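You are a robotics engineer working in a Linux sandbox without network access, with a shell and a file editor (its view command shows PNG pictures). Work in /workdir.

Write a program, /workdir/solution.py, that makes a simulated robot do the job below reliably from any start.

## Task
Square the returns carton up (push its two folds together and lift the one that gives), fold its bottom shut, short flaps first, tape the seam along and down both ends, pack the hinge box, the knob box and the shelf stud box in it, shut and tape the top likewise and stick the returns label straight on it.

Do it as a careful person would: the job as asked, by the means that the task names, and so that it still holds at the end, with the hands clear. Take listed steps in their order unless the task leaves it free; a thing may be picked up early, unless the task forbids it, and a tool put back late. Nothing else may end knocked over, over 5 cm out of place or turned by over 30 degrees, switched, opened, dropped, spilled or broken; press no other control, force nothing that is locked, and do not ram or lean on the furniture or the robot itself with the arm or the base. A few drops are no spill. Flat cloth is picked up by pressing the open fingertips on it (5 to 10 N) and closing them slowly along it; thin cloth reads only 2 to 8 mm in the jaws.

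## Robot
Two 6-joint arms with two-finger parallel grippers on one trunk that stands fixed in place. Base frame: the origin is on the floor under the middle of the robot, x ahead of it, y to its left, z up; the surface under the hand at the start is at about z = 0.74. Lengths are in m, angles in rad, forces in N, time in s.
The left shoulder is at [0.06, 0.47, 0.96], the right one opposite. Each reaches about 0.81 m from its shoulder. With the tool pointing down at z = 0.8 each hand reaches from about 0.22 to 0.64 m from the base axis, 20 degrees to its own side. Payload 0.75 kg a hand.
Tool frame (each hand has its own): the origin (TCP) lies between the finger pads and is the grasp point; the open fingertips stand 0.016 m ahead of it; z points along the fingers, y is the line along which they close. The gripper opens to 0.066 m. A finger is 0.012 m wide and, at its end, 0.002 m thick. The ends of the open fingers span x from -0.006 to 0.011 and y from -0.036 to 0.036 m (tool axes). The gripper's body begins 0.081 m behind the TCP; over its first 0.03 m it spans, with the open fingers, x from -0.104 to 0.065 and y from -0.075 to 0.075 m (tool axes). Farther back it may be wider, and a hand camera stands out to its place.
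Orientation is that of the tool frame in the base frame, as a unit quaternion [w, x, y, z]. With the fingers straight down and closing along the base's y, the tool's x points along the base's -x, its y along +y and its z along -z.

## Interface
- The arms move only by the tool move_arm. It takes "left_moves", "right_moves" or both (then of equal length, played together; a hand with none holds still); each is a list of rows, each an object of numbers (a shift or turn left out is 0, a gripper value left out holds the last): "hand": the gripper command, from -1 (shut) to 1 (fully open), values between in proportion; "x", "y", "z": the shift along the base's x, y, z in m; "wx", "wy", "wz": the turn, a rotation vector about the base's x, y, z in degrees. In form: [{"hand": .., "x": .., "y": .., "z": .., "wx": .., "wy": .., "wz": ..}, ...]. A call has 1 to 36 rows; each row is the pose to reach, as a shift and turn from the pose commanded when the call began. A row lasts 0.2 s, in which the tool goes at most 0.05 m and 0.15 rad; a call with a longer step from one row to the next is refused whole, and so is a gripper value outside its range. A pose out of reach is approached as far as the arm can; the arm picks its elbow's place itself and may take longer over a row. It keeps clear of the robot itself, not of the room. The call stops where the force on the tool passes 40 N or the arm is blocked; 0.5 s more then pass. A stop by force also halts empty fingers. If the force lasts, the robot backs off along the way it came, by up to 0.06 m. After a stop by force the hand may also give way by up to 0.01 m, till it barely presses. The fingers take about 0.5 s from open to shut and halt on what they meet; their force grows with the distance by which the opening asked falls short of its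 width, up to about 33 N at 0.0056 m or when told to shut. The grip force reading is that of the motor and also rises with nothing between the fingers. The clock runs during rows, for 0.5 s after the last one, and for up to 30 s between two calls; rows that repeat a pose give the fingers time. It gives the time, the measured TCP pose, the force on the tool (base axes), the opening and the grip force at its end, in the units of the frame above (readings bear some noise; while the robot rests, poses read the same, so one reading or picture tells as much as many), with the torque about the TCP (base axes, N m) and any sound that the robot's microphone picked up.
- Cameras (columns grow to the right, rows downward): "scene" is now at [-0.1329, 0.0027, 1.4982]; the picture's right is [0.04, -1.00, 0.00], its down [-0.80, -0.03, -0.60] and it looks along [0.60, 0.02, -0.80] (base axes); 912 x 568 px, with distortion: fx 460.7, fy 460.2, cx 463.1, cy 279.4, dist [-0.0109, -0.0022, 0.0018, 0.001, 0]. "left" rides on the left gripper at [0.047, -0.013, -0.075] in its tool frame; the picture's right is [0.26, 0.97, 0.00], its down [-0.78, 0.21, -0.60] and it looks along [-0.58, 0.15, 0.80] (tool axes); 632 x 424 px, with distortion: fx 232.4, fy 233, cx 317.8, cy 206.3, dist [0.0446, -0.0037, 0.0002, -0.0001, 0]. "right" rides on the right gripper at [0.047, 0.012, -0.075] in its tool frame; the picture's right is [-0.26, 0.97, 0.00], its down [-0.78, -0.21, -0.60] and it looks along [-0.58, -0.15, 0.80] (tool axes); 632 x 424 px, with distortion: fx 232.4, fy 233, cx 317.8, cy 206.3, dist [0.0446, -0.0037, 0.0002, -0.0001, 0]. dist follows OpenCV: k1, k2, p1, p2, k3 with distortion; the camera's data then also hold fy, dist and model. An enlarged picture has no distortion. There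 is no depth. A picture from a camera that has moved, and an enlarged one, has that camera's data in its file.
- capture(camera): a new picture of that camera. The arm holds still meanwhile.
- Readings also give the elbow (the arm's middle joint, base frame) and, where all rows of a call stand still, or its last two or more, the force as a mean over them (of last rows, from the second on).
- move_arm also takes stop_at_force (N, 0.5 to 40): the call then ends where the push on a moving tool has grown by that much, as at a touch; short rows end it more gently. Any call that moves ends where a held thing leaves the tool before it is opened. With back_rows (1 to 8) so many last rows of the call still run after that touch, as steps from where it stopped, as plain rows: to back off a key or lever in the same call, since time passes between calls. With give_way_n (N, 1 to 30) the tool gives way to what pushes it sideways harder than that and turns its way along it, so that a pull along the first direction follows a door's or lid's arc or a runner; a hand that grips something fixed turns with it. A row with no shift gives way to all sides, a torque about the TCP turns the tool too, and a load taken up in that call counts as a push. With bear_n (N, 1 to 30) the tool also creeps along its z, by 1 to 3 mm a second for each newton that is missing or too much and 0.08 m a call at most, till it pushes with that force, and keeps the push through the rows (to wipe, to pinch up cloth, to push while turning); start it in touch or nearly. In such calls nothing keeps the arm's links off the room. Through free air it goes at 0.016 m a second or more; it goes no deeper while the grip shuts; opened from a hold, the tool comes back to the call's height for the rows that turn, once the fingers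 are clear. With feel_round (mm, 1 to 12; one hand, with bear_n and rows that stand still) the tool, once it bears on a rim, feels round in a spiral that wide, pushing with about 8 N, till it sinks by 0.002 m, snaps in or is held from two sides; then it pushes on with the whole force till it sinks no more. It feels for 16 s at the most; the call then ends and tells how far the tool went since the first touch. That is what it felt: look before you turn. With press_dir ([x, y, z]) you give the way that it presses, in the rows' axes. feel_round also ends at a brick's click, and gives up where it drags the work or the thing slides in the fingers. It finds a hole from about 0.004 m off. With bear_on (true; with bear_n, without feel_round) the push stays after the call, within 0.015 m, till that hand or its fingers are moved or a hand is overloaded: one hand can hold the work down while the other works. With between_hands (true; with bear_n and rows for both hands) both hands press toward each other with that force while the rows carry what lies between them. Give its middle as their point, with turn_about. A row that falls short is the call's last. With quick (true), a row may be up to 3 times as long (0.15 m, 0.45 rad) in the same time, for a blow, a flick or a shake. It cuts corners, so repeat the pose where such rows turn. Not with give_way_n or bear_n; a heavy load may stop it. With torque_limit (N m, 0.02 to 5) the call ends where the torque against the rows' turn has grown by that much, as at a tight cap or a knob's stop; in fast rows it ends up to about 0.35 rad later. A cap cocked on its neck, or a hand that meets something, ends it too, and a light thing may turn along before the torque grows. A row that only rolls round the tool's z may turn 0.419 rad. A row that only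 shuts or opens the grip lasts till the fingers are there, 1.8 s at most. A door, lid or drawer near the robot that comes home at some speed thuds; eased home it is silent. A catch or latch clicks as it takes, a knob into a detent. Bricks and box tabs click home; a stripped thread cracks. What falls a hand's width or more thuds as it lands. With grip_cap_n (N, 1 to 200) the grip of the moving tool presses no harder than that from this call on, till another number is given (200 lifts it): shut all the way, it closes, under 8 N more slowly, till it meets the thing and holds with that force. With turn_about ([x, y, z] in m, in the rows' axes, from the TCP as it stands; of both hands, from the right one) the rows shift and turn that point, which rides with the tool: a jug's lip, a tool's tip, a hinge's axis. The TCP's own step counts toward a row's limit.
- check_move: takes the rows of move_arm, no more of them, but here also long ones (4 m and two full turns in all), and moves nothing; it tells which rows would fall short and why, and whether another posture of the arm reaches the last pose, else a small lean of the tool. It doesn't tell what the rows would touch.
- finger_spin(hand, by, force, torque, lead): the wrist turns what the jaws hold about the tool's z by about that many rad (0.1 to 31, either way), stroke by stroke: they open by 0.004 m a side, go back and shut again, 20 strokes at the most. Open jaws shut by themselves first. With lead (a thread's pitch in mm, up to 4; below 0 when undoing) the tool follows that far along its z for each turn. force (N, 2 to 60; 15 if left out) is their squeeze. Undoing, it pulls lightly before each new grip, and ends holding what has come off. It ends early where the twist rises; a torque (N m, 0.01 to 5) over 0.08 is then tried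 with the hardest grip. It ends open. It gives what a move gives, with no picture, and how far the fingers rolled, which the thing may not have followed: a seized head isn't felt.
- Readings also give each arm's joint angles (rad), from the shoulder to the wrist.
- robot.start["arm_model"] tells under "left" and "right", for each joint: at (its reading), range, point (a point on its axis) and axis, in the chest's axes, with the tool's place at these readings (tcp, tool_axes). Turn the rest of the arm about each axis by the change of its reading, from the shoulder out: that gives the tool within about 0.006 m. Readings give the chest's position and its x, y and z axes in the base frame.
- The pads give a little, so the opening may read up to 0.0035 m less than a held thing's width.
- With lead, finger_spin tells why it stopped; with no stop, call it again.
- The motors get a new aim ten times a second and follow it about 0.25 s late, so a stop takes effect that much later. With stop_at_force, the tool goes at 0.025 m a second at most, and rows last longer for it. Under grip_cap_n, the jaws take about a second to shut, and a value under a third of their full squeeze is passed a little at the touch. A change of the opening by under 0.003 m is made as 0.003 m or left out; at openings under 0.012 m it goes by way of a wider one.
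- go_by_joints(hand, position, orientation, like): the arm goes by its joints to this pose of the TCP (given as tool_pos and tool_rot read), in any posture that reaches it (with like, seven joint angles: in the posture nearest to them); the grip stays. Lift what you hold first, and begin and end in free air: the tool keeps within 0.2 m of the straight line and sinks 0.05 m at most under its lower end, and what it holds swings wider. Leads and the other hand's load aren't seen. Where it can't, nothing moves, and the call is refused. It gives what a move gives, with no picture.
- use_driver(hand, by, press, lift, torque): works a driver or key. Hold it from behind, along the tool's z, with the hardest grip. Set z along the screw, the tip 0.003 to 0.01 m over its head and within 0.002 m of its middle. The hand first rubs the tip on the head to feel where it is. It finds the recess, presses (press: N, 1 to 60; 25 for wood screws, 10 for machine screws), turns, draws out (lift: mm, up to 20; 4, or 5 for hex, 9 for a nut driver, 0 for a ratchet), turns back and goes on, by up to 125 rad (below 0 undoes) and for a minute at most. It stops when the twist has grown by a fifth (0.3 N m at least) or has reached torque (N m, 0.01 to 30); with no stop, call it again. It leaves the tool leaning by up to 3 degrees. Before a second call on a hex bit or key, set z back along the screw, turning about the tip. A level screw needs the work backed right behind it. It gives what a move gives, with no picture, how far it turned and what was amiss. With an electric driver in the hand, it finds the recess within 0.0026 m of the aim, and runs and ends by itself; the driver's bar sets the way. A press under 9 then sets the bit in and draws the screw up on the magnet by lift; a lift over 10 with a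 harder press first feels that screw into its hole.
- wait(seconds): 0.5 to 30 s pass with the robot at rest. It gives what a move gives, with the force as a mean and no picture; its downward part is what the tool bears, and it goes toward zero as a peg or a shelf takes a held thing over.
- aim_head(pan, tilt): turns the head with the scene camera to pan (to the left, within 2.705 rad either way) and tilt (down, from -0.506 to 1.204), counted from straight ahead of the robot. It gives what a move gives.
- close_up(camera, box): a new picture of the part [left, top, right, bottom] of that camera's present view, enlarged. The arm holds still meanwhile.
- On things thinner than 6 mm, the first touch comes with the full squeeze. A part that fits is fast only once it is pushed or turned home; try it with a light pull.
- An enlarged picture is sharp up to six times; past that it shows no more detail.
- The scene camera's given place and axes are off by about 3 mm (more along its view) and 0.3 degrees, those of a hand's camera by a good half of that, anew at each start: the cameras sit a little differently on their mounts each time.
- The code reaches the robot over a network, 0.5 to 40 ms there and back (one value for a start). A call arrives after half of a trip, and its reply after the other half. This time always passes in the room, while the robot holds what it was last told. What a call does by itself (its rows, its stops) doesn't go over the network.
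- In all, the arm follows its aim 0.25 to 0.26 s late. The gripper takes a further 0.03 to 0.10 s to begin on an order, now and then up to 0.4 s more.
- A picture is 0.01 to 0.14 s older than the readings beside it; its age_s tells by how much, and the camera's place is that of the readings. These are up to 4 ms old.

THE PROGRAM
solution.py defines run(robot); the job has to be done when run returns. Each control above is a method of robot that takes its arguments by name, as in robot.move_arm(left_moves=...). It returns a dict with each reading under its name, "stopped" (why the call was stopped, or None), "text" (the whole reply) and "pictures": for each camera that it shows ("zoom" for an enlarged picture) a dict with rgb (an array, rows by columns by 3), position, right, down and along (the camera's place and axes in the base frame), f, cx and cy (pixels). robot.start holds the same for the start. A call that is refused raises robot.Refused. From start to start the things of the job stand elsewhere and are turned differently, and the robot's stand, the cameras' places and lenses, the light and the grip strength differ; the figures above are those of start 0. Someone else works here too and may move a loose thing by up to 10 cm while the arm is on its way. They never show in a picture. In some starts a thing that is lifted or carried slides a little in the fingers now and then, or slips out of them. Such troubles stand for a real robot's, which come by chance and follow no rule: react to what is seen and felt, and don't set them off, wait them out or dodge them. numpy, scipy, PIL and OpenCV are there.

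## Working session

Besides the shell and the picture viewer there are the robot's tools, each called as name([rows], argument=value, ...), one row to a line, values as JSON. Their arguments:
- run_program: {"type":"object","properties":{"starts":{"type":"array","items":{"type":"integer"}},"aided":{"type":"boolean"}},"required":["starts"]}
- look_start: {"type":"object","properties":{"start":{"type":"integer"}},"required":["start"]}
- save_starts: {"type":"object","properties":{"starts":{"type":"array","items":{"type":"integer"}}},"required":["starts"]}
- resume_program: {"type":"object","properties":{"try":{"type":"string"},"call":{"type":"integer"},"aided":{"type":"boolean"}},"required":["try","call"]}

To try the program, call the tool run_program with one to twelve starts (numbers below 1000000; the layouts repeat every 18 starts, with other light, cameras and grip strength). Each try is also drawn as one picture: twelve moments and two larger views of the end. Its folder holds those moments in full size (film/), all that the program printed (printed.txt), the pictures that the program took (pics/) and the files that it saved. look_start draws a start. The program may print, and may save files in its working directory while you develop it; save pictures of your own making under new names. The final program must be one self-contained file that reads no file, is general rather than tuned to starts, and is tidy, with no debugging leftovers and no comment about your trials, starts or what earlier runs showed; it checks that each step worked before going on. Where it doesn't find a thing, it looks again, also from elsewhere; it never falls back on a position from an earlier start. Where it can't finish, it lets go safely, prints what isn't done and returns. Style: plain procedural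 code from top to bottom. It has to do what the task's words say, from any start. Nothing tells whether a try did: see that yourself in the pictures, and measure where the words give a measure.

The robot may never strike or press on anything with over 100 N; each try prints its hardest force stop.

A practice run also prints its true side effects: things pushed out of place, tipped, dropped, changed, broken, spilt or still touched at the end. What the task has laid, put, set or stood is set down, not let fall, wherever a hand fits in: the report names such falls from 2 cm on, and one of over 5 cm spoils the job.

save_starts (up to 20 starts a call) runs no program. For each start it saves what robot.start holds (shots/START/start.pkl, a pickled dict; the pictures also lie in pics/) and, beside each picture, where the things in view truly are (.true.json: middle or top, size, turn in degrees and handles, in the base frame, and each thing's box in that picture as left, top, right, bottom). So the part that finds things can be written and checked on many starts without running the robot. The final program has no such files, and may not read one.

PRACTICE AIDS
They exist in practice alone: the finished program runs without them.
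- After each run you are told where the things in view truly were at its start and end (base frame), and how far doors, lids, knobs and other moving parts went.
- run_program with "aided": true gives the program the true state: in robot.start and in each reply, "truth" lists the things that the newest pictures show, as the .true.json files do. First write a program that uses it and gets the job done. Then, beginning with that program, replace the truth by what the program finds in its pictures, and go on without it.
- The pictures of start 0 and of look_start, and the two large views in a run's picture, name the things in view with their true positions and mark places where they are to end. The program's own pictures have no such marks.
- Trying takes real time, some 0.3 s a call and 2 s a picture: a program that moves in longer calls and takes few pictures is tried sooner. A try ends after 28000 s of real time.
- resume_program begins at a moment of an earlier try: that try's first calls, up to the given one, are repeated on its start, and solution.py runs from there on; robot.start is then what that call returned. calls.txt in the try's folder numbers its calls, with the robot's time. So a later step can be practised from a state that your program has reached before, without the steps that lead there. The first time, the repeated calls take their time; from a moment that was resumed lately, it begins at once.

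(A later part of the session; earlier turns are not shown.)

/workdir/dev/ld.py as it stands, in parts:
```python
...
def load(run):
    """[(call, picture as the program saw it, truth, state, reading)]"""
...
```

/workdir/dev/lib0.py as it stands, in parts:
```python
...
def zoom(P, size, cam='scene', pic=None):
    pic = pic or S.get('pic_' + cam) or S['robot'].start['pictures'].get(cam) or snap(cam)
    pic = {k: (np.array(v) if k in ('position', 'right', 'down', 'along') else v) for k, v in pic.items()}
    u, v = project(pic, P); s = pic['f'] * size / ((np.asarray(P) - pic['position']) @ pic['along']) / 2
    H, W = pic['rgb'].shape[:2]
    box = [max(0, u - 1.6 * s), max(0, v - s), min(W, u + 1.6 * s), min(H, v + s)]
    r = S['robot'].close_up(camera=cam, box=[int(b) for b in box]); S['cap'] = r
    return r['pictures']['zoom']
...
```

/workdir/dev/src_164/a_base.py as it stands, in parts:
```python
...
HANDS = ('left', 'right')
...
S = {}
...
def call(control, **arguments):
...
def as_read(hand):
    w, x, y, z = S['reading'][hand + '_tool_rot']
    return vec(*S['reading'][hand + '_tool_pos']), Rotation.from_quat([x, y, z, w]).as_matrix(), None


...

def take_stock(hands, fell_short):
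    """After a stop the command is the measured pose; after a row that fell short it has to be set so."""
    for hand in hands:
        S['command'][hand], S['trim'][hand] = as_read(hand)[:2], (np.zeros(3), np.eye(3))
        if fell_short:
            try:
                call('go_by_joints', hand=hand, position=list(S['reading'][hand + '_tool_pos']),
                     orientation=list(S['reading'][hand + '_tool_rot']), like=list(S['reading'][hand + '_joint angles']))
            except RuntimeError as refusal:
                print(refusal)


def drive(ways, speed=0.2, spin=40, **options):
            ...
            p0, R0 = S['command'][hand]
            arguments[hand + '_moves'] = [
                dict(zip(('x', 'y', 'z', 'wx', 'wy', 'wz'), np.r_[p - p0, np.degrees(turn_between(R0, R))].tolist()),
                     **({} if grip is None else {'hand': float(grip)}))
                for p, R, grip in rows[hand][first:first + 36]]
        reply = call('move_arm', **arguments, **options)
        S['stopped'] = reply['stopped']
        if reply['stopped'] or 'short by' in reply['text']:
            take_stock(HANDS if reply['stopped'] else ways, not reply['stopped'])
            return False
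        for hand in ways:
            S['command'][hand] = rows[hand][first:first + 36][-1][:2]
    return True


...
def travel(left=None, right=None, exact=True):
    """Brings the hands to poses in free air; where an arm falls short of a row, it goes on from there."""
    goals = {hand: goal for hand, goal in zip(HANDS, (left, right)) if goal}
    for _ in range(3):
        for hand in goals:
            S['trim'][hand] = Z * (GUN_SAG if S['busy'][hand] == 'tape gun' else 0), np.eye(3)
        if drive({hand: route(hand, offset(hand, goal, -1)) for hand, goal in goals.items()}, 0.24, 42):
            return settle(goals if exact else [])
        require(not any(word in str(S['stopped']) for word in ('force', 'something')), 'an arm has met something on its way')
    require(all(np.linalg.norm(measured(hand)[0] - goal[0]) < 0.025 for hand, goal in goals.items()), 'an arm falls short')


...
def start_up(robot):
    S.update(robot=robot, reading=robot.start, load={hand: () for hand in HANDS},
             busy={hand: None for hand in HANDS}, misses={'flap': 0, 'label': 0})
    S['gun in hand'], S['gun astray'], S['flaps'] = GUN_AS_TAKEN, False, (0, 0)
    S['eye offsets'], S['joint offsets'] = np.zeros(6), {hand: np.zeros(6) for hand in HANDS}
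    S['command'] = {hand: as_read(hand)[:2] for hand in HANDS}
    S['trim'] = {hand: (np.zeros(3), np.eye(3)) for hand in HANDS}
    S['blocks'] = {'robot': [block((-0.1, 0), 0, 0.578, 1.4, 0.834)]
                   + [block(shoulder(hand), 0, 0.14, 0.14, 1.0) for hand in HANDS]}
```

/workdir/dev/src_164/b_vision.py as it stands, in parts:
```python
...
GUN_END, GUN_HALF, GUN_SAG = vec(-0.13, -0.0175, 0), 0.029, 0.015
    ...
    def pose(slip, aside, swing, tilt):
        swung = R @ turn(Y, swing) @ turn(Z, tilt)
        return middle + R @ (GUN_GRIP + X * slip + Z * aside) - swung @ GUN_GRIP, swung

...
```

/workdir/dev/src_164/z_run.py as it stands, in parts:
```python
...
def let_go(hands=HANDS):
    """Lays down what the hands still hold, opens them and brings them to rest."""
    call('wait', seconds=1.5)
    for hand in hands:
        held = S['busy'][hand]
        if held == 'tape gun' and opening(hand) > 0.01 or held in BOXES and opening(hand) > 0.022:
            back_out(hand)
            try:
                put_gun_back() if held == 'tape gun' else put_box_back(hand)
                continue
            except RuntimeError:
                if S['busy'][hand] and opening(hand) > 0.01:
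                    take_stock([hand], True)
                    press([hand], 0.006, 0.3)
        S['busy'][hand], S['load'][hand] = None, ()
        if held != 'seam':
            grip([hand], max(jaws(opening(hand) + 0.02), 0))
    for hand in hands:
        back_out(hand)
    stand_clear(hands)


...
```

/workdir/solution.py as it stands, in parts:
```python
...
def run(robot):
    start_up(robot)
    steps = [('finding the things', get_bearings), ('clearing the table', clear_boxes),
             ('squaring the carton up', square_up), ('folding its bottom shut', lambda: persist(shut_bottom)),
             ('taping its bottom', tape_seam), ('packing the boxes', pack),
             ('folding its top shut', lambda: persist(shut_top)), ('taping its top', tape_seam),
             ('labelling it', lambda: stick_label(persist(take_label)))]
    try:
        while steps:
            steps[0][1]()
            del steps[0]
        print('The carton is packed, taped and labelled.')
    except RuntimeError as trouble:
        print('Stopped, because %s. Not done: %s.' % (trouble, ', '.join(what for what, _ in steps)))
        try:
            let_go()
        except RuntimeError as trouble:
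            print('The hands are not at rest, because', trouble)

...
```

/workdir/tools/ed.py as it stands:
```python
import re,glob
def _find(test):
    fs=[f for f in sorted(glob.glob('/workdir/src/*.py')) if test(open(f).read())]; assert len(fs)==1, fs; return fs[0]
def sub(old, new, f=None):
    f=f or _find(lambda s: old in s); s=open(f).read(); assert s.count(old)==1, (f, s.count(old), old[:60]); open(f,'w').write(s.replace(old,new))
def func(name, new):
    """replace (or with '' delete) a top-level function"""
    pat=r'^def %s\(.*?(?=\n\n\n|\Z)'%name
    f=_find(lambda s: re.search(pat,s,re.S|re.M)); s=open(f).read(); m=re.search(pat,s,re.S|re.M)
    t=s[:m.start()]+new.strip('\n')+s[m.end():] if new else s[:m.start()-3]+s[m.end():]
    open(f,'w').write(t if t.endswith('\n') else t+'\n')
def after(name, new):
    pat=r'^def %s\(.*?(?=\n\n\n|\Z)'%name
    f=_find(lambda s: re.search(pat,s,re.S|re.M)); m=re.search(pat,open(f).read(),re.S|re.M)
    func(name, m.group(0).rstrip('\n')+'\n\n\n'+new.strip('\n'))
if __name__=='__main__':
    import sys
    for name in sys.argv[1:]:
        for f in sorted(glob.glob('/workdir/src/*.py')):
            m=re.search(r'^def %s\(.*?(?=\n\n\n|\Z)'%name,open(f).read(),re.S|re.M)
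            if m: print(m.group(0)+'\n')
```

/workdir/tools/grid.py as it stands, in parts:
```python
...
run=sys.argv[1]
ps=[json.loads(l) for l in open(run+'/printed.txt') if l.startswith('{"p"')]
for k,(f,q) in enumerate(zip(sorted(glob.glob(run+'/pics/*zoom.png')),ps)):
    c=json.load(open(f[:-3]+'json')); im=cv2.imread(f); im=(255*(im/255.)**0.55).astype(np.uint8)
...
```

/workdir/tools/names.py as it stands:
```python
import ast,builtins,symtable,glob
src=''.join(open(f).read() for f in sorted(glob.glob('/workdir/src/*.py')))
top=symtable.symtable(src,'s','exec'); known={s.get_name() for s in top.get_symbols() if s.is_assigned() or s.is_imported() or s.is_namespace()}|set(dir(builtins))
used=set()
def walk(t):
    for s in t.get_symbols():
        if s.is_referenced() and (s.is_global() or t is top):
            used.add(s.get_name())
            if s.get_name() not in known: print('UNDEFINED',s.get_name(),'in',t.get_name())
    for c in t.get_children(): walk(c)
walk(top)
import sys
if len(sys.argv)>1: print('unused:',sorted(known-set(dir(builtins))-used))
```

```bash
cd /workdir && grep -v "^MARK" runs/166_start112/log.txt | grep -n "pre \|lower\|Trying\|MOVED\|took\|calib" | cut -c1-170; echo; grep -n "pre \|lower\|Trying\|MOVED\|took\|gripped\|calib" runs/166_start110/log.txt | cut -c1-170
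```

```text
8:   calibration eye [ 1.  3. -7.] [-0.2  0.  -0.3] [ 0.6  0.  -0.5 -1.2  3.5  3.3] [-0.3  0.1  0.4 -0.2  0.8  2.4]
20:   pre #67 l[0.392 0.105 0.804] lag[-1 -2 -5] F[0 0 2] o66 r[ 0.283 -0.623  1.034] lag[-2 -2 -4] F[ 3 -2  2] o66
25:   lower True [0.391 0.106 0.77 ]
26:   took knob box [ 0. 16.  0.] #73 l[0.385 0.114 0.801] lag[ 5 -9 14] F[ 0 -1 -4] o44 r[ 0.283 -0.623  1.034] lag[-2 -2 -4] F[ 2 -1  2] o66
30:   pre #93 l[0.494 0.22  0.803] lag[ 0 -1 -4] F[1 0 2] o66 r[ 0.283 -0.623  1.034] lag[-2 -2 -4] F[ 2 -2  2] o66
36:   lower True [0.495 0.221 0.769]
37:   took hinge box [ 0.   28.    0.02] #100 l[0.489 0.225 0.792] lag[10 -2 15] F[ 0 -1 -5] o51 r[ 0.283 -0.623  1.034] lag[-2 -2 -4] F[ 3 -2  1] o66
57:   MOVED #259 hinge box [-57. -38.   0.] 0 hand 0.07
59:Trying the hinge box is not under the hand
65:   pre #277 l[0.403 0.45  0.804] lag[ 1 -1 -7] F[0 0 2] o66 r[ 0.282 -0.624  1.034] lag[-1 -1 -4] F[ 2 -1  2] o66
70:   lower True [0.404 0.449 0.77 ]
71:   took knob box [ 0 16  0] #283 l[0.397 0.45  0.81 ] lag[11 -2  6] F[-1  1 -4] o44 r[ 0.282 -0.624  1.034] lag[-1 -1 -4] F[ 2 -2  2] o66
81:   pre #311 l[0.573 0.092 0.814] lag[ 17  41 -37] F[-10  -3  22] o64 r[ 0.282 -0.624  1.035] lag[-1 -1 -5] F[ 1 -1  2] o66
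82:   lower False [0.626 0.064 0.77 ]
83:Trying a finger has landed on or beside the shelf stud box
90:   pre #325 l[0.284 0.626 1.032] lag[-2 -1 -2] F[2 1 1] o66 r[ 0.466 -0.543  0.788] lag[ 1  1 -5] F[ 2 -1  1] o53
95:   lower True [ 0.466 -0.542  0.756]
103:   pre #346 l[0.284 0.626 1.032] lag[-2 -1 -2] F[3 2 0] o66 r[ 0.467 -0.552  0.786] lag[ 2  0 -4] F[0 0 1] o52
107:   lower True [ 0.468 -0.552  0.756]

8:   calibration eye [-1.  2. -2.] [-0.  -0.1 -0. ] [-0.3  0.2 -0.   1.1  1.7  1.6] [-0.3 -0.   0.   0.6  1.6 -1. ]
21:   pre #68 l[0.427 0.274 0.804] lag[ 2 -2 -6] F[0 0 2] o66 r[ 0.282 -0.623  1.033] lag[-1 -2 -3] F[ 2 -2  0] o66
26:   lower True [0.428 0.275 0.77 ]
27:   took hinge box [ 0. 16.  0.] #74 l[0.421 0.28  0.806] lag[10 -4  9] F[ 1 -1 -5] o51 r[ 0.282 -0.623  1.033] lag[-1 -2 -3] F[ 2 -1  0] o66
32:   pre #94 l[0.411 0.123 0.805] lag[ 2 -1 -3] F[1 0 2] o66 r[ 0.282 -0.623  1.033] lag[-1 -2 -3] F[ 2 -1  1] o66
37:   lower True [0.411 0.122 0.77 ]
38:   took knob box [ 0. 16.  0.] #100 l[0.405 0.129 0.801] lag[ 6 -8 16] F[ 0  1 -4] o44 r[ 0.282 -0.623  1.033] lag[-1 -2 -3] F[ 2 -1  0] o66
43:   pre #122 l[0.555 0.094 0.802] lag[ 3 -2  6] F[ 1 -2  0] o66 r[ 0.282 -0.623  1.033] lag[-1 -2 -3] F[ 2 -1  1] o66
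48:   lower True [0.555 0.096 0.769]
49:   took shelf stud box [ 0. 28.  0.] #128 l[0.549 0.101 0.795] lag[10 -3 26] F[ 0 -2 -3] o41 r[ 0.282 -0.623  1.033] lag[-1 -2 -3] F[ 1 -1  0] o66
60:   pre #151 l[0.418 0.504 0.803] lag[ 2  0 -6] F[1 0 2] o66 r[ 0.282 -0.623  1.033] lag[-1 -2 -3] F[ 2 -2  0] o66
65:   lower True [0.418 0.504 0.77 ]
66:   took hinge box [ 0 16  0] #157 l[0.41  0.503 0.81 ] lag[10  2  5] F[-1 -1 -4] o51 r[ 0.282 -0.623  1.033] lag[-1 -2 -3] F[ 2 -1 -1] o66
75:   pre #184 l[0.4   0.366 0.802] lag[ 3 -1 -4] F[-1  1  1] o66 r[ 0.283 -0.623  1.035] lag[-2 -1 -5] F[ 3 -2  1] o66
80:   lower True [0.402 0.365 0.77 ]
81:   took knob box [ 0 16  0] #190 l[0.398 0.368 0.81 ] lag[ 8 -2  6] F[ 0  0 -4] o44 r[ 0.283 -0.623  1.035] lag[-2 -1 -5] F[ 2 -1  2] o66
89:   pre #216 l[0.556 0.503 0.803] lag[ 2 -1 -2] F[0 1 1] o66 r[ 0.283 -0.624  1.035] lag[-2 -1 -5] F[ 2 -2  1] o66
94:   lower True [0.556 0.504 0.77 ]
95:   took shelf stud box [ 0 16  0] #222 l[0.548 0.504 0.802] lag[11  2 16] F[ 1  1 -2] o41 r[ 0.283 -0.624  1.035] lag[-2 -1 -5] F[ 2 -1  1] o66
104:   pre #246 l[0.282 0.624 1.031] lag[-1  0 -1] F[3 2 0] o66 r[ 0.437 -0.47   0.787] lag[ 0  1 -7] F[0 0 1] o53
109:   lower True [ 0.437 -0.47   0.756]
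110:   MOVED #251 blue tape gun [-1. 13.  0.] 1 hand 0.05
111:   gripped o19.5 miss[2 7 0] lag-7 F7
120:   pre #267 l[0.282 0.624 1.031] lag[-1  0 -1] F[3 2 1] o66 r[ 0.44  -0.472  0.787] lag[ 0  0 -7] F[0 0 2] o53
125:   lower True [ 0.44  -0.472  0.756]
126:   gripped o20.0 miss[1 0 0] lag-6 F3
```

```bash
cd /workdir && grep -h "STOP" runs/1[3-6]*_start*/log.txt | sed 's/#[0-9]*//; s/[0-9.]\+/N/g' | sort | uniq -c | sort -rn | head; cat > dev/lagbias.py <<'P'
import pickle,glob,re,numpy as np,sys
for f in sorted(glob.glob('runs/1[4-6]*_start*/log.txt')):
    t=open(f).read(); st=[(int(n),w) for n,w in re.findall(r'STOP #(\d+) (.*)',t)]
    if not any('force' not in w for n,w in st): continue
    try: L=pickle.load(open(f.replace('log.txt','states.pkl'),'rb'))
    except Exception: continue
    out={'left':[],'right':[]}
    ev=[(n,None) for n in L]+st
    for n,w in sorted(ev,key=lambda e:e[0]):
        if w:
            for h in out: out[h].append('|%s|'%('F' if 'force' in w else 'B' if 'block' in w else 'S'+('' if h not in w else '*')))
            continue
        d=pickle.loads(L[n])
        for h in out:
            p=np.array(d['reading'][h+'_tool_pos'])
            if p[2]>1.0 and abs(p[1])>0.58:
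                s='%d'%round((d['command'][h][0]-p)[2]*1000)
                if not out[h] or out[h][-1]!=s: out[h].append(s)
    print(f[5:16]); [print('  ',h[0],' '.join(out[h])[:150]) for h in out]
P
python3 dev/lagbias.py | tail -60
```

```text
     18    STOP  stopped in row N (left hand): the held thing left the tool; the commanded pose is now the measured one
     12    STOP  stopped in row N (right hand): the force on the tool passed its limit at N N (the readings are from after the stop); the commanded pose is now the measured one
     11    STOP  stopped in row N (left hand): the force on the tool passed its limit at N N (the readings are from after the stop); the commanded pose is now the measured one
      7    STOP  stopped in row N (right hand): the arm was blocked (hand on something outside); the commanded pose is now the measured one
      6    STOP  stopped in row N (right hand): the held thing left the tool; the commanded pose is now the measured one
      5    STOP  stopped in row N (right hand): the arm was blocked; the commanded pose is now the measured one
      1    STOP  stopped in row N (left hand): the arm was blocked (hand on the robot's body); the commanded pose is now the measured one
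      1    STOP  stopped in row N (left hand): the arm was blocked (hand on something outside); the commanded pose is now the measured one
142_start30
   l -4 -3 -1 5 |S*| 1 -3 1
   r -4 -2 |S*| -11 -9 -13 -8
142_start32
   l -6 1 0 -9 0 |S*| 9 1
   r -4 -6 5 8 5 |S| -5 1 -2 -4 -2
142_start8/
   l -8 -3 -5 -3 -2 |S*| 6 1
   r -2 -1 -3 -2 -1 -4 -2 |S| -2 -7 -4 -2 -3
147_start12
   l -6 -7 -6 -7 -8 -5 |S*| -1 0
   r -1 -2 -1 -2 -3 -2 -3 -2 1 0 |S| -3 -1 -2 -4 -2 -3
147_start3/
   l -3 -2 2 |F| 4 0 6 5 |S*| 4
   r -6 |F| -1 -3 1 2 -2 3 1 -3 |S| 0 2
147_start30
   l -4 -2 -3 |S*| -1 4 2 -1 0 -2 1
   r -4 |S*| -7 -8 -7 -8 -6 -4 -3 -4 -1 0 -1 -5
147_start34
   l -3 0 3 2 |S*| -4 2 -3 2 4 -2
   r -3 |S| -2 0 -1 6 3 -1 6 4 0 -1
147_start40
   l -2 2 -2 |S*| -5 |B| -8 -9 -1 -2 -3
   r -5 |S| -3 |B| -1 0 -3 -1 -3 0 2 1 0
147_start43
   l -5 -6 -5 -6 -7 -8 |S*|
   r -3 -4 -3 -2 -1 2 |S|
147_start46
   l -5 -3 0 -1 -2 2 |S*|
   r -2 0 -4 -1 1 2 0 -1 |S*|
147_start9/
   l -5 -6 -1 -5 -7 -6 -4 |B|
   r -3 0 3 -2 0 7 3 4 6 4 |B| 0
150_start39
   l -1 -2 4 3 -1 |S*|
   r -6 -7 -6 |S*|
150_start45
   l -6 -2 -8 |B| -2 -6 1
   r -2 -3 |B| 0 -3 6 7 2
150_start48
   l -7 -6 -7 -1 -6 |S*| |S*|
   r -1 -2 -1 0 -2 2 0 |S| -2 |S| 1 6
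150_start62
   l -7 0 |S*| -10 -12 -6 -4 -10
   r -2 |S| -2 2 1 0 3 0 1 4 2 0 3
156_start57
   l -1 3 2 4 -2 3 |B| |F| |B| |F| -4 -6
   r -5 -4 -6 0 1 -5 |B| |F| |B| |F| 1 4
156_start68
   l -3 2 1 -4 3 -4 -2 |S*| 0
   r -2 -5 -3 -1 2 3 -2 1 2 -2 -1 |S*| -5 -6 -5 -7 -6 -7 -5 -6 -5 -4 -3 -5 -4 -5
157_start60
   l -2 |S*| 0 -4 -3 -5 |F| |S*|
   r -6 |S| -4 -1 5 |F| |S*|
157_start80
   l -4 -1 -5 -6 -5 -4 -1 |S*| 4 1
   r -3 -5 -2 -3 -4 -5 |S| -6 -2 -5 -4 -6 -5
161_start38
   l -3 |S*| -4 -5 -4 -3 -1 |B| |B| 0
   r -3 |S| -1 1 7 3 2 3 |B| |B| -12 -15 -17 -18
```

```bash
cd /workdir && ./b.sh 'r=S["reading"]
for h in HANDS: print("The",h,r[h+"_tool_pos"],"rest",rest_pose(h)[0],r[h+"_contact_force"])'
```

```text
built
```

resume_program(try="165_start112", call=809, aided=true)

```text
start 112: the program ran to its end; ended at 912 s after 1 calls; force stops 0; side effects: none; picture: runs/167_start112/film.png
truly, at the start (base frame, m): returns carton middle [0.434, -0.154, 0.742], turned -91.0 degrees; hinge box middle [0.503, 0.21, 0.759], turned -86.0 degrees; returns carton inside top [0.389, -0.153, 0.818], turned -91.0 degrees; knob box middle [0.385, 0.104, 0.759], turned 10.0 degrees; shelf stud box middle [0.616, 0.061, 0.754], turned -178.0 degrees; returns label middle [0.605, 0.189, 0.815], turned -106.0 degrees; returns carton left bottom flap middle [0.349, -0.117, 0.748], turned to 0.0 degrees (shut 90.0, open 0.0); returns carton front bottom flap middle [0.345, -0.152, 0.742], turned to 0.0 degrees (shut 90.0, open 0.0); returns carton left wall middle [0.434, -0.118, 0.748], turned to 2.0 degrees (shut 90.0, open 0.0); returns carton back bottom flap middle [0.343, -0.302, 0.751], turned to 0.0 degrees (shut 90.0, open 0.0); label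 feeder middle [0.63, 0.182, 0.777], turned -106.0 degrees; returns carton back wall middle [0.432, -0.303, 0.751], turned to 178.0 degrees (shut 90.0, open 0.0); returns carton left top flap middle [0.519, -0.12, 0.748], turned to 0.0 degrees (shut 90.0, open 0.0); returns carton front top flap middle [0.523, -0.155, 0.742], turned to 0.0 degrees (shut 90.0, open 0.0); returns carton back top flap middle [0.52, -0.305, 0.751], turned to 0.0 degrees (shut 90.0, open 0.0)
truly, at the end (base frame, m): returns carton middle [0.414, -0.061, 0.792], turned 169.0 degrees; hinge box middle [0.518, 0.441, 0.759], turned -91.0 degrees; returns carton inside top [0.428, 0.015, 0.748], turned 169.0 degrees; knob box middle [0.399, 0.439, 0.759], turned -151.0 degrees; shelf stud box middle [0.521, 0.318, 0.754], turned 179.0 degrees; returns label middle [0.606, 0.189, 0.815], turned -106.0 degrees; blue tape gun middle [0.517, -0.521, 0.769], turned 10.0 degrees
truly, parts that move: returns carton left bottom flap turns from 90 (shut) to 0 (open) degrees: 0 at the start, -10.1 to 150.6 on the way, 89.9 at the end; returns carton front bottom flap turns from 90 (shut) to 0 (open) degrees: 0 at the start, -0.6 to 90.4 on the way, 90 at the end; returns carton left wall turns from 90 (shut) to 0 (open) degrees: 2 at the start, 2 to 135 on the way, 90.8 at the end; returns carton back bottom flap turns from 90 (shut) to 0 (open) degrees: 0 at the start, -10.7 to 90.4 on the way, 90.2 at the end; returns carton back wall turns from 90 (shut) to 0 (open) degrees: 178 at the start, 45 to 178 on the way, 89.2 at the end; returns carton left top flap turns from 90 (shut) to 0 (open) degrees: 0 at the start, -1.5 to 0 on the way, -1.2 at the end; returns carton front top flap turns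 from 90 (shut) to 0 (open) degrees: 0 at the start, -107.9 to 7.1 on the way, -59.2 at the end; returns carton back top flap turns from 90 (shut) to 0 (open) degrees: 0 at the start, -99.9 to 11.8 on the way, -54.9 at the end
The left [0.2956, 0.6297, 1.0422] rest [0.281 0.625 1.03 ] [3.0, 2.5, 1.2]
The right [0.2903, -0.6268, 1.0294] rest [ 0.281 -0.625  1.03 ] [2.8, -2.3, 1.4]
```

resume_program(try="165_start110", call=1189, aided=true)

```text
start 110: the program ran to its end; ended at 1337 s after 1 calls; force stops 0; side effects: none; picture: runs/168_start110/film.png
truly, at the start (base frame, m): hinge box middle [0.424, 0.277, 0.759], turned 153.0 degrees; returns carton inside top [0.437, -0.077, 0.818], turned -95.0 degrees; knob box middle [0.405, 0.121, 0.759], turned -10.0 degrees; shelf stud box middle [0.553, 0.091, 0.754], turned 23.0 degrees; returns label middle [0.602, 0.258, 0.815], turned -66.0 degrees; returns carton front bottom flap middle [0.393, -0.074, 0.742], turned to 0.0 degrees (shut 90.0, open 0.0); returns carton left bottom flap middle [0.4, -0.039, 0.748], turned to 0.0 degrees (shut 90.0, open 0.0); returns carton back bottom flap middle [0.381, -0.223, 0.751], turned to 0.0 degrees (shut 90.0, open 0.0); returns carton left wall middle [0.485, -0.046, 0.748], turned to 2.0 degrees (shut 90.0, open 0.0); returns carton back wall middle [0.47, -0.23, 0.751], turned to 178.0 degrees (shut 90.0, open 0.0); returns carton left top flap middle [0.569, -0.053, 0.748], turned to 0.0 degrees (shut 90.0, open 0.0); returns carton front top flap middle [0.57, -0.088, 0.742], turned to 0.0 degrees (shut 90.0, open 0.0); returns carton back top flap middle [0.558, -0.238, 0.751], turned to 0.0 degrees (shut 90.0, open 0.0); label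 feeder middle [0.626, 0.269, 0.777], turned -66.0 degrees; blue tape gun middle [0.493, -0.453, 0.769], turned 4.0 degrees
truly, at the end (base frame, m): returns carton middle [0.421, -0.056, 0.792], turned 169.0 degrees; hinge box middle [0.449, 0.008, 0.765], turned -101.0 degrees; knob box middle [0.438, 0.012, 0.802], turned 80.0 degrees; shelf stud box middle [0.382, 0.024, 0.761], turned 80.0 degrees; returns label middle [0.602, 0.258, 0.815], turned -66.0 degrees; returns carton right wall middle [0.325, 0.042, 0.792], turned to 89.1 degrees (shut 90.0, open 0.0); returns carton back top flap middle [0.441, 0.058, 0.843], turned to 90.3 degrees (shut 90.0, open 0.0); returns carton front top flap middle [0.428, -0.018, 0.843], turned to 90.4 degrees (shut 90.0, open 0.0); returns carton back wall middle [0.449, 0.095, 0.792], turned to 90.9 degrees (shut 90.0, open 0.0); returns carton back bottom flap middle [0.441, 0.058, 0.742], turned to 90.0 degrees (shut 90.0, open 0.0); returns carton front bottom flap middle [0.428, -0.018, 0.742], turned to 90.0 degrees (shut 90.0, open 0.0); returns carton left bottom flap middle [0.507, 0.005, 0.745], turned to 89.7 degrees (shut 90.0, open 0.0); returns carton left wall middle [0.544, -0.002, 0.792], turned to 89.1 degrees (shut 90.0, open 0.0); label feeder middle [0.626, 0.269, 0.777], turned -66.0 degrees; blue tape gun middle [0.533, -0.459, 0.769], turned 4.0 degrees
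truly, parts that move: returns carton front bottom flap turns from 90 (shut) to 0 (open) degrees: 0 at the start, -0.1 to 90.4 on the way, 90 at the end; returns carton left bottom flap turns from 90 (shut) to 0 (open) degrees: 0 at the start, -11.2 to 150.6 on the way, 89.7 at the end; returns carton back bottom flap turns from 90 (shut) to 0 (open) degrees: 0 at the start, -9.6 to 90.4 on the way, 90 at the end; returns carton left wall turns from 90 (shut) to 0 (open) degrees: 2 at the start, 2 to 135 on the way, 89.1 at the end; returns carton back wall turns from 90 (shut) to 0 (open) degrees: 178 at the start, 45 to 178 on the way, 90.9 at the end; returns carton left top flap turns from 90 (shut) to 0 (open) degrees: 0 at the start, -1.9 to 155.9 on the way, 94.8 at the end; returns carton front top flap turns from 90 (shut) to 0 (open) degrees: 0 at the start, -106.3 to 90.6 on the way, 90.4 at the end; returns carton back top flap turns from 90 (shut) to 0 (open) degrees: 0 at the start, -109.4 to 90.4 on the way, 90.3 at the end
The left [0.309, 0.0409, 0.8237] rest [0.281 0.625 1.03 ] [-0.5, 0.4, 0.0]
The right [0.2857, -0.6305, 1.0509] rest [ 0.281 -0.625  1.03 ] [2.4, -2.1, 2.4]
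```

```bash
cd /workdir; grep -n "take_stock" src/*.py; PYTHONPATH=tools python3 - <<'P'
from ed import *
func('take_stock','''def take_stock(hands):
    """After a stop, or a row that fell short, the command lies only somewhere near the measured pose."""
    for hand in hands:
        S['command'][hand], S['trim'][hand], S['adrift'][hand] = as_read(hand)[:2], (np.zeros(3), np.eye(3)), True


def anchor(hands):
    """Gives each hand that is adrift its command anew, as a pose instead of a shift, so that its lag is true again."""
    for hand in hands:
        if S['adrift'][hand]:
            p, R = S['command'][hand]
            try:
                reply = call('go_by_joints', hand=hand, position=p.tolist(), like=list(S['reading'][hand + '_joint angles']),
                             orientation=np.roll(Rotation.from_matrix(R).as_quat(), 1).tolist())
                S['adrift'][hand] = bool(reply['stopped'])
            except RuntimeError as refusal:
                print('Going on, although', refusal)
''')
sub("""            take_stock(HANDS if reply['stopped'] else ways, not reply['stopped'])
""","""            take_stock(HANDS if reply['stopped'] else ways)
            anchor([] if reply['stopped'] else ways)
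""")
sub("""    for _ in range(3):
        for hand in goals:
            S['trim'][hand] = Z * (GUN_SAG""","""    for _ in range(3):
        anchor(goals)
        for hand in goals:
            S['trim'][hand] = Z * (GUN_SAG""")
sub("""                    take_stock([hand], True)
""","""                    take_stock([hand])
                    anchor([hand])
""")
sub("""busy={hand: None for hand in HANDS}, misses""","""busy={hand: None for hand in HANDS}, adrift={hand: False for hand in HANDS}, misses""")
P
./b.sh 'get_bearings(); hands("rest")
for h in HANDS: S["adrift"][h]=True
anchor(HANDS); hands("anchored"); print(V["last"]["text"][:300])
travel(showing("left",0.38,0.4,-70,10,0),showing("right",0.38,0.4,-70,10,0)); stand_clear(); hands("rest again")
for h in HANDS: S["adrift"][h]=True; S["command"][h]=(S["command"][h][0]+vec(0.01,0,-0.02),turn(X,4)@S["command"][h][1])
hands("corrupted"); travel(showing("left",0.38,0.4,-70,10,0),showing("right",0.38,0.4,-70,10,0)); stand_clear(); hands("rest again"); print(S["adrift"])
travel(left=dragging("left",at_height(S["carton"][0],0.78)+Y*0.1,30)); press(["left"],0.015); hands("left presses")
take_gun(); hands("gun"); S["adrift"]["right"]=True; anchor(["right"]); hands("gun anchored"); print(V["last"]["text"][:300])
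nudge(["right"],Z*0.02); nudge(["right"],-Z*0.02); hands("gun nudged"); put_gun_back(); hands("back")
nudge(["left"],Z*0.05); stand_clear(); hands("rest")
print(move(right=aim("right",-Z*0.1),stop_at_force=0.5), S["stopped"]); hands("stopped"); stand_clear(); hands("rest"); print(S["adrift"])'
```

```text
src/a_base.py:268:def take_stock(hands, fell_short):
src/a_base.py:309:            take_stock(HANDS if reply['stopped'] else ways, not reply['stopped'])
src/z_run.py:25:                    take_stock([hand], True)
built
```

run_program(starts=[110], aided=true)

```text
start 110: the program ran to its end; ended at 132 s after 108 calls; force stops 0; side effects: none; picture: runs/169_start110/film.png
truly, at the start (base frame, m): hinge box middle [0.424, 0.277, 0.759], turned 153.0 degrees; returns carton inside top [0.437, -0.077, 0.818], turned -95.0 degrees; knob box middle [0.405, 0.121, 0.759], turned -10.0 degrees; shelf stud box middle [0.553, 0.091, 0.754], turned 23.0 degrees; returns label middle [0.602, 0.258, 0.815], turned -66.0 degrees; returns carton front bottom flap middle [0.393, -0.074, 0.742], turned to 0.0 degrees (shut 90.0, open 0.0); returns carton left bottom flap middle [0.4, -0.039, 0.748], turned to 0.0 degrees (shut 90.0, open 0.0); returns carton back bottom flap middle [0.381, -0.223, 0.751], turned to 0.0 degrees (shut 90.0, open 0.0); returns carton left wall middle [0.485, -0.046, 0.748], turned to 2.0 degrees (shut 90.0, open 0.0); returns carton back wall middle [0.47, -0.23, 0.751], turned to 178.0 degrees (shut 90.0, open 0.0); returns carton left top flap middle [0.569, -0.053, 0.748], turned to 0.0 degrees (shut 90.0, open 0.0); returns carton front top flap middle [0.57, -0.088, 0.742], turned to 0.0 degrees (shut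 90.0, open 0.0); returns carton back top flap middle [0.558, -0.238, 0.751], turned to 0.0 degrees (shut 90.0, open 0.0); label feeder middle [0.626, 0.269, 0.777], turned -66.0 degrees; blue tape gun middle [0.493, -0.453, 0.769], turned 4.0 degrees
truly, at the end (base frame, m): hinge box middle [0.424, 0.277, 0.759], turned 153.0 degrees; returns carton inside top [0.44, -0.081, 0.818], turned -95.0 degrees; knob box middle [0.405, 0.121, 0.759], turned -10.0 degrees; shelf stud box middle [0.553, 0.091, 0.754], turned 23.0 degrees; returns label middle [0.602, 0.258, 0.815], turned -66.0 degrees; blue tape gun middle [0.49, -0.457, 0.769], turned 5.0 degrees
truly, parts that move: returns carton front bottom flap turns from 90 (shut) to 0 (open) degrees: 0 at the start, 0 to 0 on the way, 0 at the end; returns carton left bottom flap turns from 90 (shut) to 0 (open) degrees: 0 at the start, 0 to 0 on the way, 0 at the end; returns carton back bottom flap turns from 90 (shut) to 0 (open) degrees: 0 at the start, 0 to 0 on the way, 0 at the end; returns carton left wall turns from 90 (shut) to 0 (open) degrees: 2 at the start, 2 to 2 on the way, 2 at the end; returns carton back wall turns from 90 (shut) to 0 (open) degrees: 178 at the start, 178 to 178 on the way, 178 at the end; returns carton left top flap turns from 90 (shut) to 0 (open) degrees: 0 at the start, 0 to 0 on the way, 0 at the end; returns carton front top flap turns from 90 (shut) to 0 (open) degrees: 0 at the start, 0 to 0 on the way, 0 at the end; returns carton back top flap turns from 90 (shut) to 0 (open) degrees: 0 at the start, 0 to 0 on the way, 0 at the end
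   STOP #104 stopped in row 1 (right hand): the force on the tool changed by as much as was asked; the commanded pose now lies on the row's line, as f
```

```bash
cd /workdir && tail -n +17 runs/169_start110/log.txt | cut -c1-220
```

```text
   rest #56 l[0.283 0.623 1.034] lag[-1  2 -4] F[2 2 0] o66 r[ 0.282 -0.623  1.033] lag[-1 -2 -3] F[2 0 0] o66
   anchored #58 l[0.28  0.625 1.029] lag[1 0 1] F[1 1 1] o66 r[ 0.28  -0.626  1.03 ] lag[1 1 0] F[ 0 -2  1] o66
t: 59.6
left_tool_pos: [0.2846, 0.6258, 1.0281]
left_tool_rot: [0.012, -0.317, 0.948, -0.006]
left_contact_force: [0.6, 0.6, 1.1]
left_ft_torque: [-0.02, -0.01, -0.08]
left_opening: 0.066
left_grip_force: 0.1
left_joint angles: [-0.62, -0.288, 0.0, 1.981, 0.019, 1.429, 0.023]
left_elbow: [0.0369, 0.
   rest again #62 l[0.28  0.622 1.021] lag[2 3 9] F[ 1  0 -3] o66 r[ 0.28  -0.621  1.018] lag[ 1 -4 12] F[ 1  0 -2] o66
   corrupted #62 l[0.28  0.622 1.021] lag[ 12   3 -11] F[ 1  0 -3] o66 r[ 0.28  -0.621  1.018] lag[11 -4 -8] F[ 1  0 -2] o66
   rest again #66 l[0.28  0.622 1.02 ] lag[ 1  3 10] F[ 0  0 -2] o66 r[ 0.278 -0.621  1.02 ] lag[ 3 -4 10] F[ 1  0 -3] o66
{'left': False, 'right': False}
   left presses #78 l[ 0.484 -0.067  0.768] lag[-3  0 -9] F[-4  6 13] o0 r[ 0.278 -0.621  1.021] lag[ 3 -3 10] F[ 0  0 -2] o66
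   gun [ 0.491 -0.448] 4 err [-2.  5.] 0.3 1
   gun by hand [ 0.493 -0.453] 4 err [-0. -0.] -0.2
   gripped o19.8 miss[1 1 0] lag3 F5
MARK 91 take_gun t=107 real=127 w2.0 
   gun #91 l[ 0.484 -0.068  0.768] lag[-3  1 -9] F[-3  5 12] o0 r[ 0.475 -0.447  0.963] lag[ 7 -5 23] F[ 3 -1 -7] o20
   gun anchored #92 l[ 0.484 -0.068  0.768] lag[-3  1 -9] F[-3  5 11] o0 r[ 0.475 -0.447  0.964] lag[ 8 -5 22] F[ 3 -1 -7] o20
t: 107.5
left_tool_pos: [0.4875, -0.0702, 0.7716]
left_tool_rot: [0.266, 0.398, 0.868, -0.136]
left_contact_force: [-2.7, 4.6, 11.1]
left_ft_torque: [0.07, 0.03, -0.01]
left_opening: 0.0
left_grip_force: 24.1
left_joint angles: [0.901, 1.103, 0.0, 0.831, 0.002, 0.602, 0.04]
left_elbow: [0.243, 0.239
   gun nudged #94 l[ 0.484 -0.068  0.768] lag[-3  1 -9] F[-3  4 12] o0 r[ 0.475 -0.447  0.974] lag[ 6 -4 11] F[ 0  0 -3] o20
   gun [ 0.488 -0.452] 5 no truth 1
MARK 101 put_gun_back t=122 real=154 w2.0 
   back #101 l[ 0.484 -0.069  0.768] lag[-4  1 -8] F[-3  6 12] o0 r[ 0.284 -0.626  1.022] lag[-3  1  8] F[ 2 -1  1] o66
   rest #103 l[0.281 0.625 1.022] lag[0 0 8] F[2 2 0] o66 r[ 0.284 -0.626  1.022] lag[-3  1  8] F[ 2 -2  2] o66
   STOP #104 stopped in row 1 (right hand): the force on the tool changed by as much as was asked; the commanded pose now lies on the row's line, as far along as the tool got
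False stopped in row 1 (right hand): the force on the tool changed by as much as was asked; the commanded pose now lies on the row's line, as far along as the tool got
   stopped #104 l[0.281 0.625 1.022] lag[0 0 0] F[0 0 0] o66 r[ 0.28  -0.624  1.01 ] lag[0 0 0] F[ 0  0 -2] o66
   rest #107 l[0.279 0.623 1.021] lag[2 1 9] F[ 0  0 -2] o66 r[ 0.279 -0.623  1.02 ] lag[ 2 -2 10] F[ 0  0 -2] o66
{'left': False, 'right': False}
```

```bash
cd /workdir && ./b.sh final && python3 tools/names.py u && cp solution.py dev/final_170.py && rm -rf dev/src_170 && cp -r src dev/src_170; ls runs/165_start108/film; cat > dev/ends.py <<'P'
import cv2,numpy as np,glob,sys
ims=[]
for d in sorted(glob.glob('runs/%s_start*'%sys.argv[1])):
    if 'packed, taped' not in open(d+'/printed.txt').read(): continue
    f=sorted(glob.glob(d+'/pics/*zoom.png'),key=lambda f:int(f.split('/')[-1].split('_')[0]))[-2]
    a=cv2.imread(f); h,w=a.shape[:2]; a=a[int(h*.18):int(h*.88),int(w*.31):int(w*.69)]
    a=cv2.resize(a,(330,380),interpolation=cv2.INTER_AREA); cv2.putText(a,d[5:],(4,14),0,0.5,(0,0,255),1); ims.append(a)
while len(ims)%4: ims.append(ims[0]*0)
cv2.imwrite('m.png',np.vstack([np.hstack(ims[i:i+4]) for i in range(0,len(ims),4)]))
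P
python3 dev/ends.py 165
```

```text
built final
unused: ['run']
00_0s.png
01_13s.png
02_63s.png
03_134s.png
04_240s.png
05_393s.png
06_569s.png
07_670s.png
08_821s.png
09_1049s.png
10_1289s.png
11_1547s.png
```

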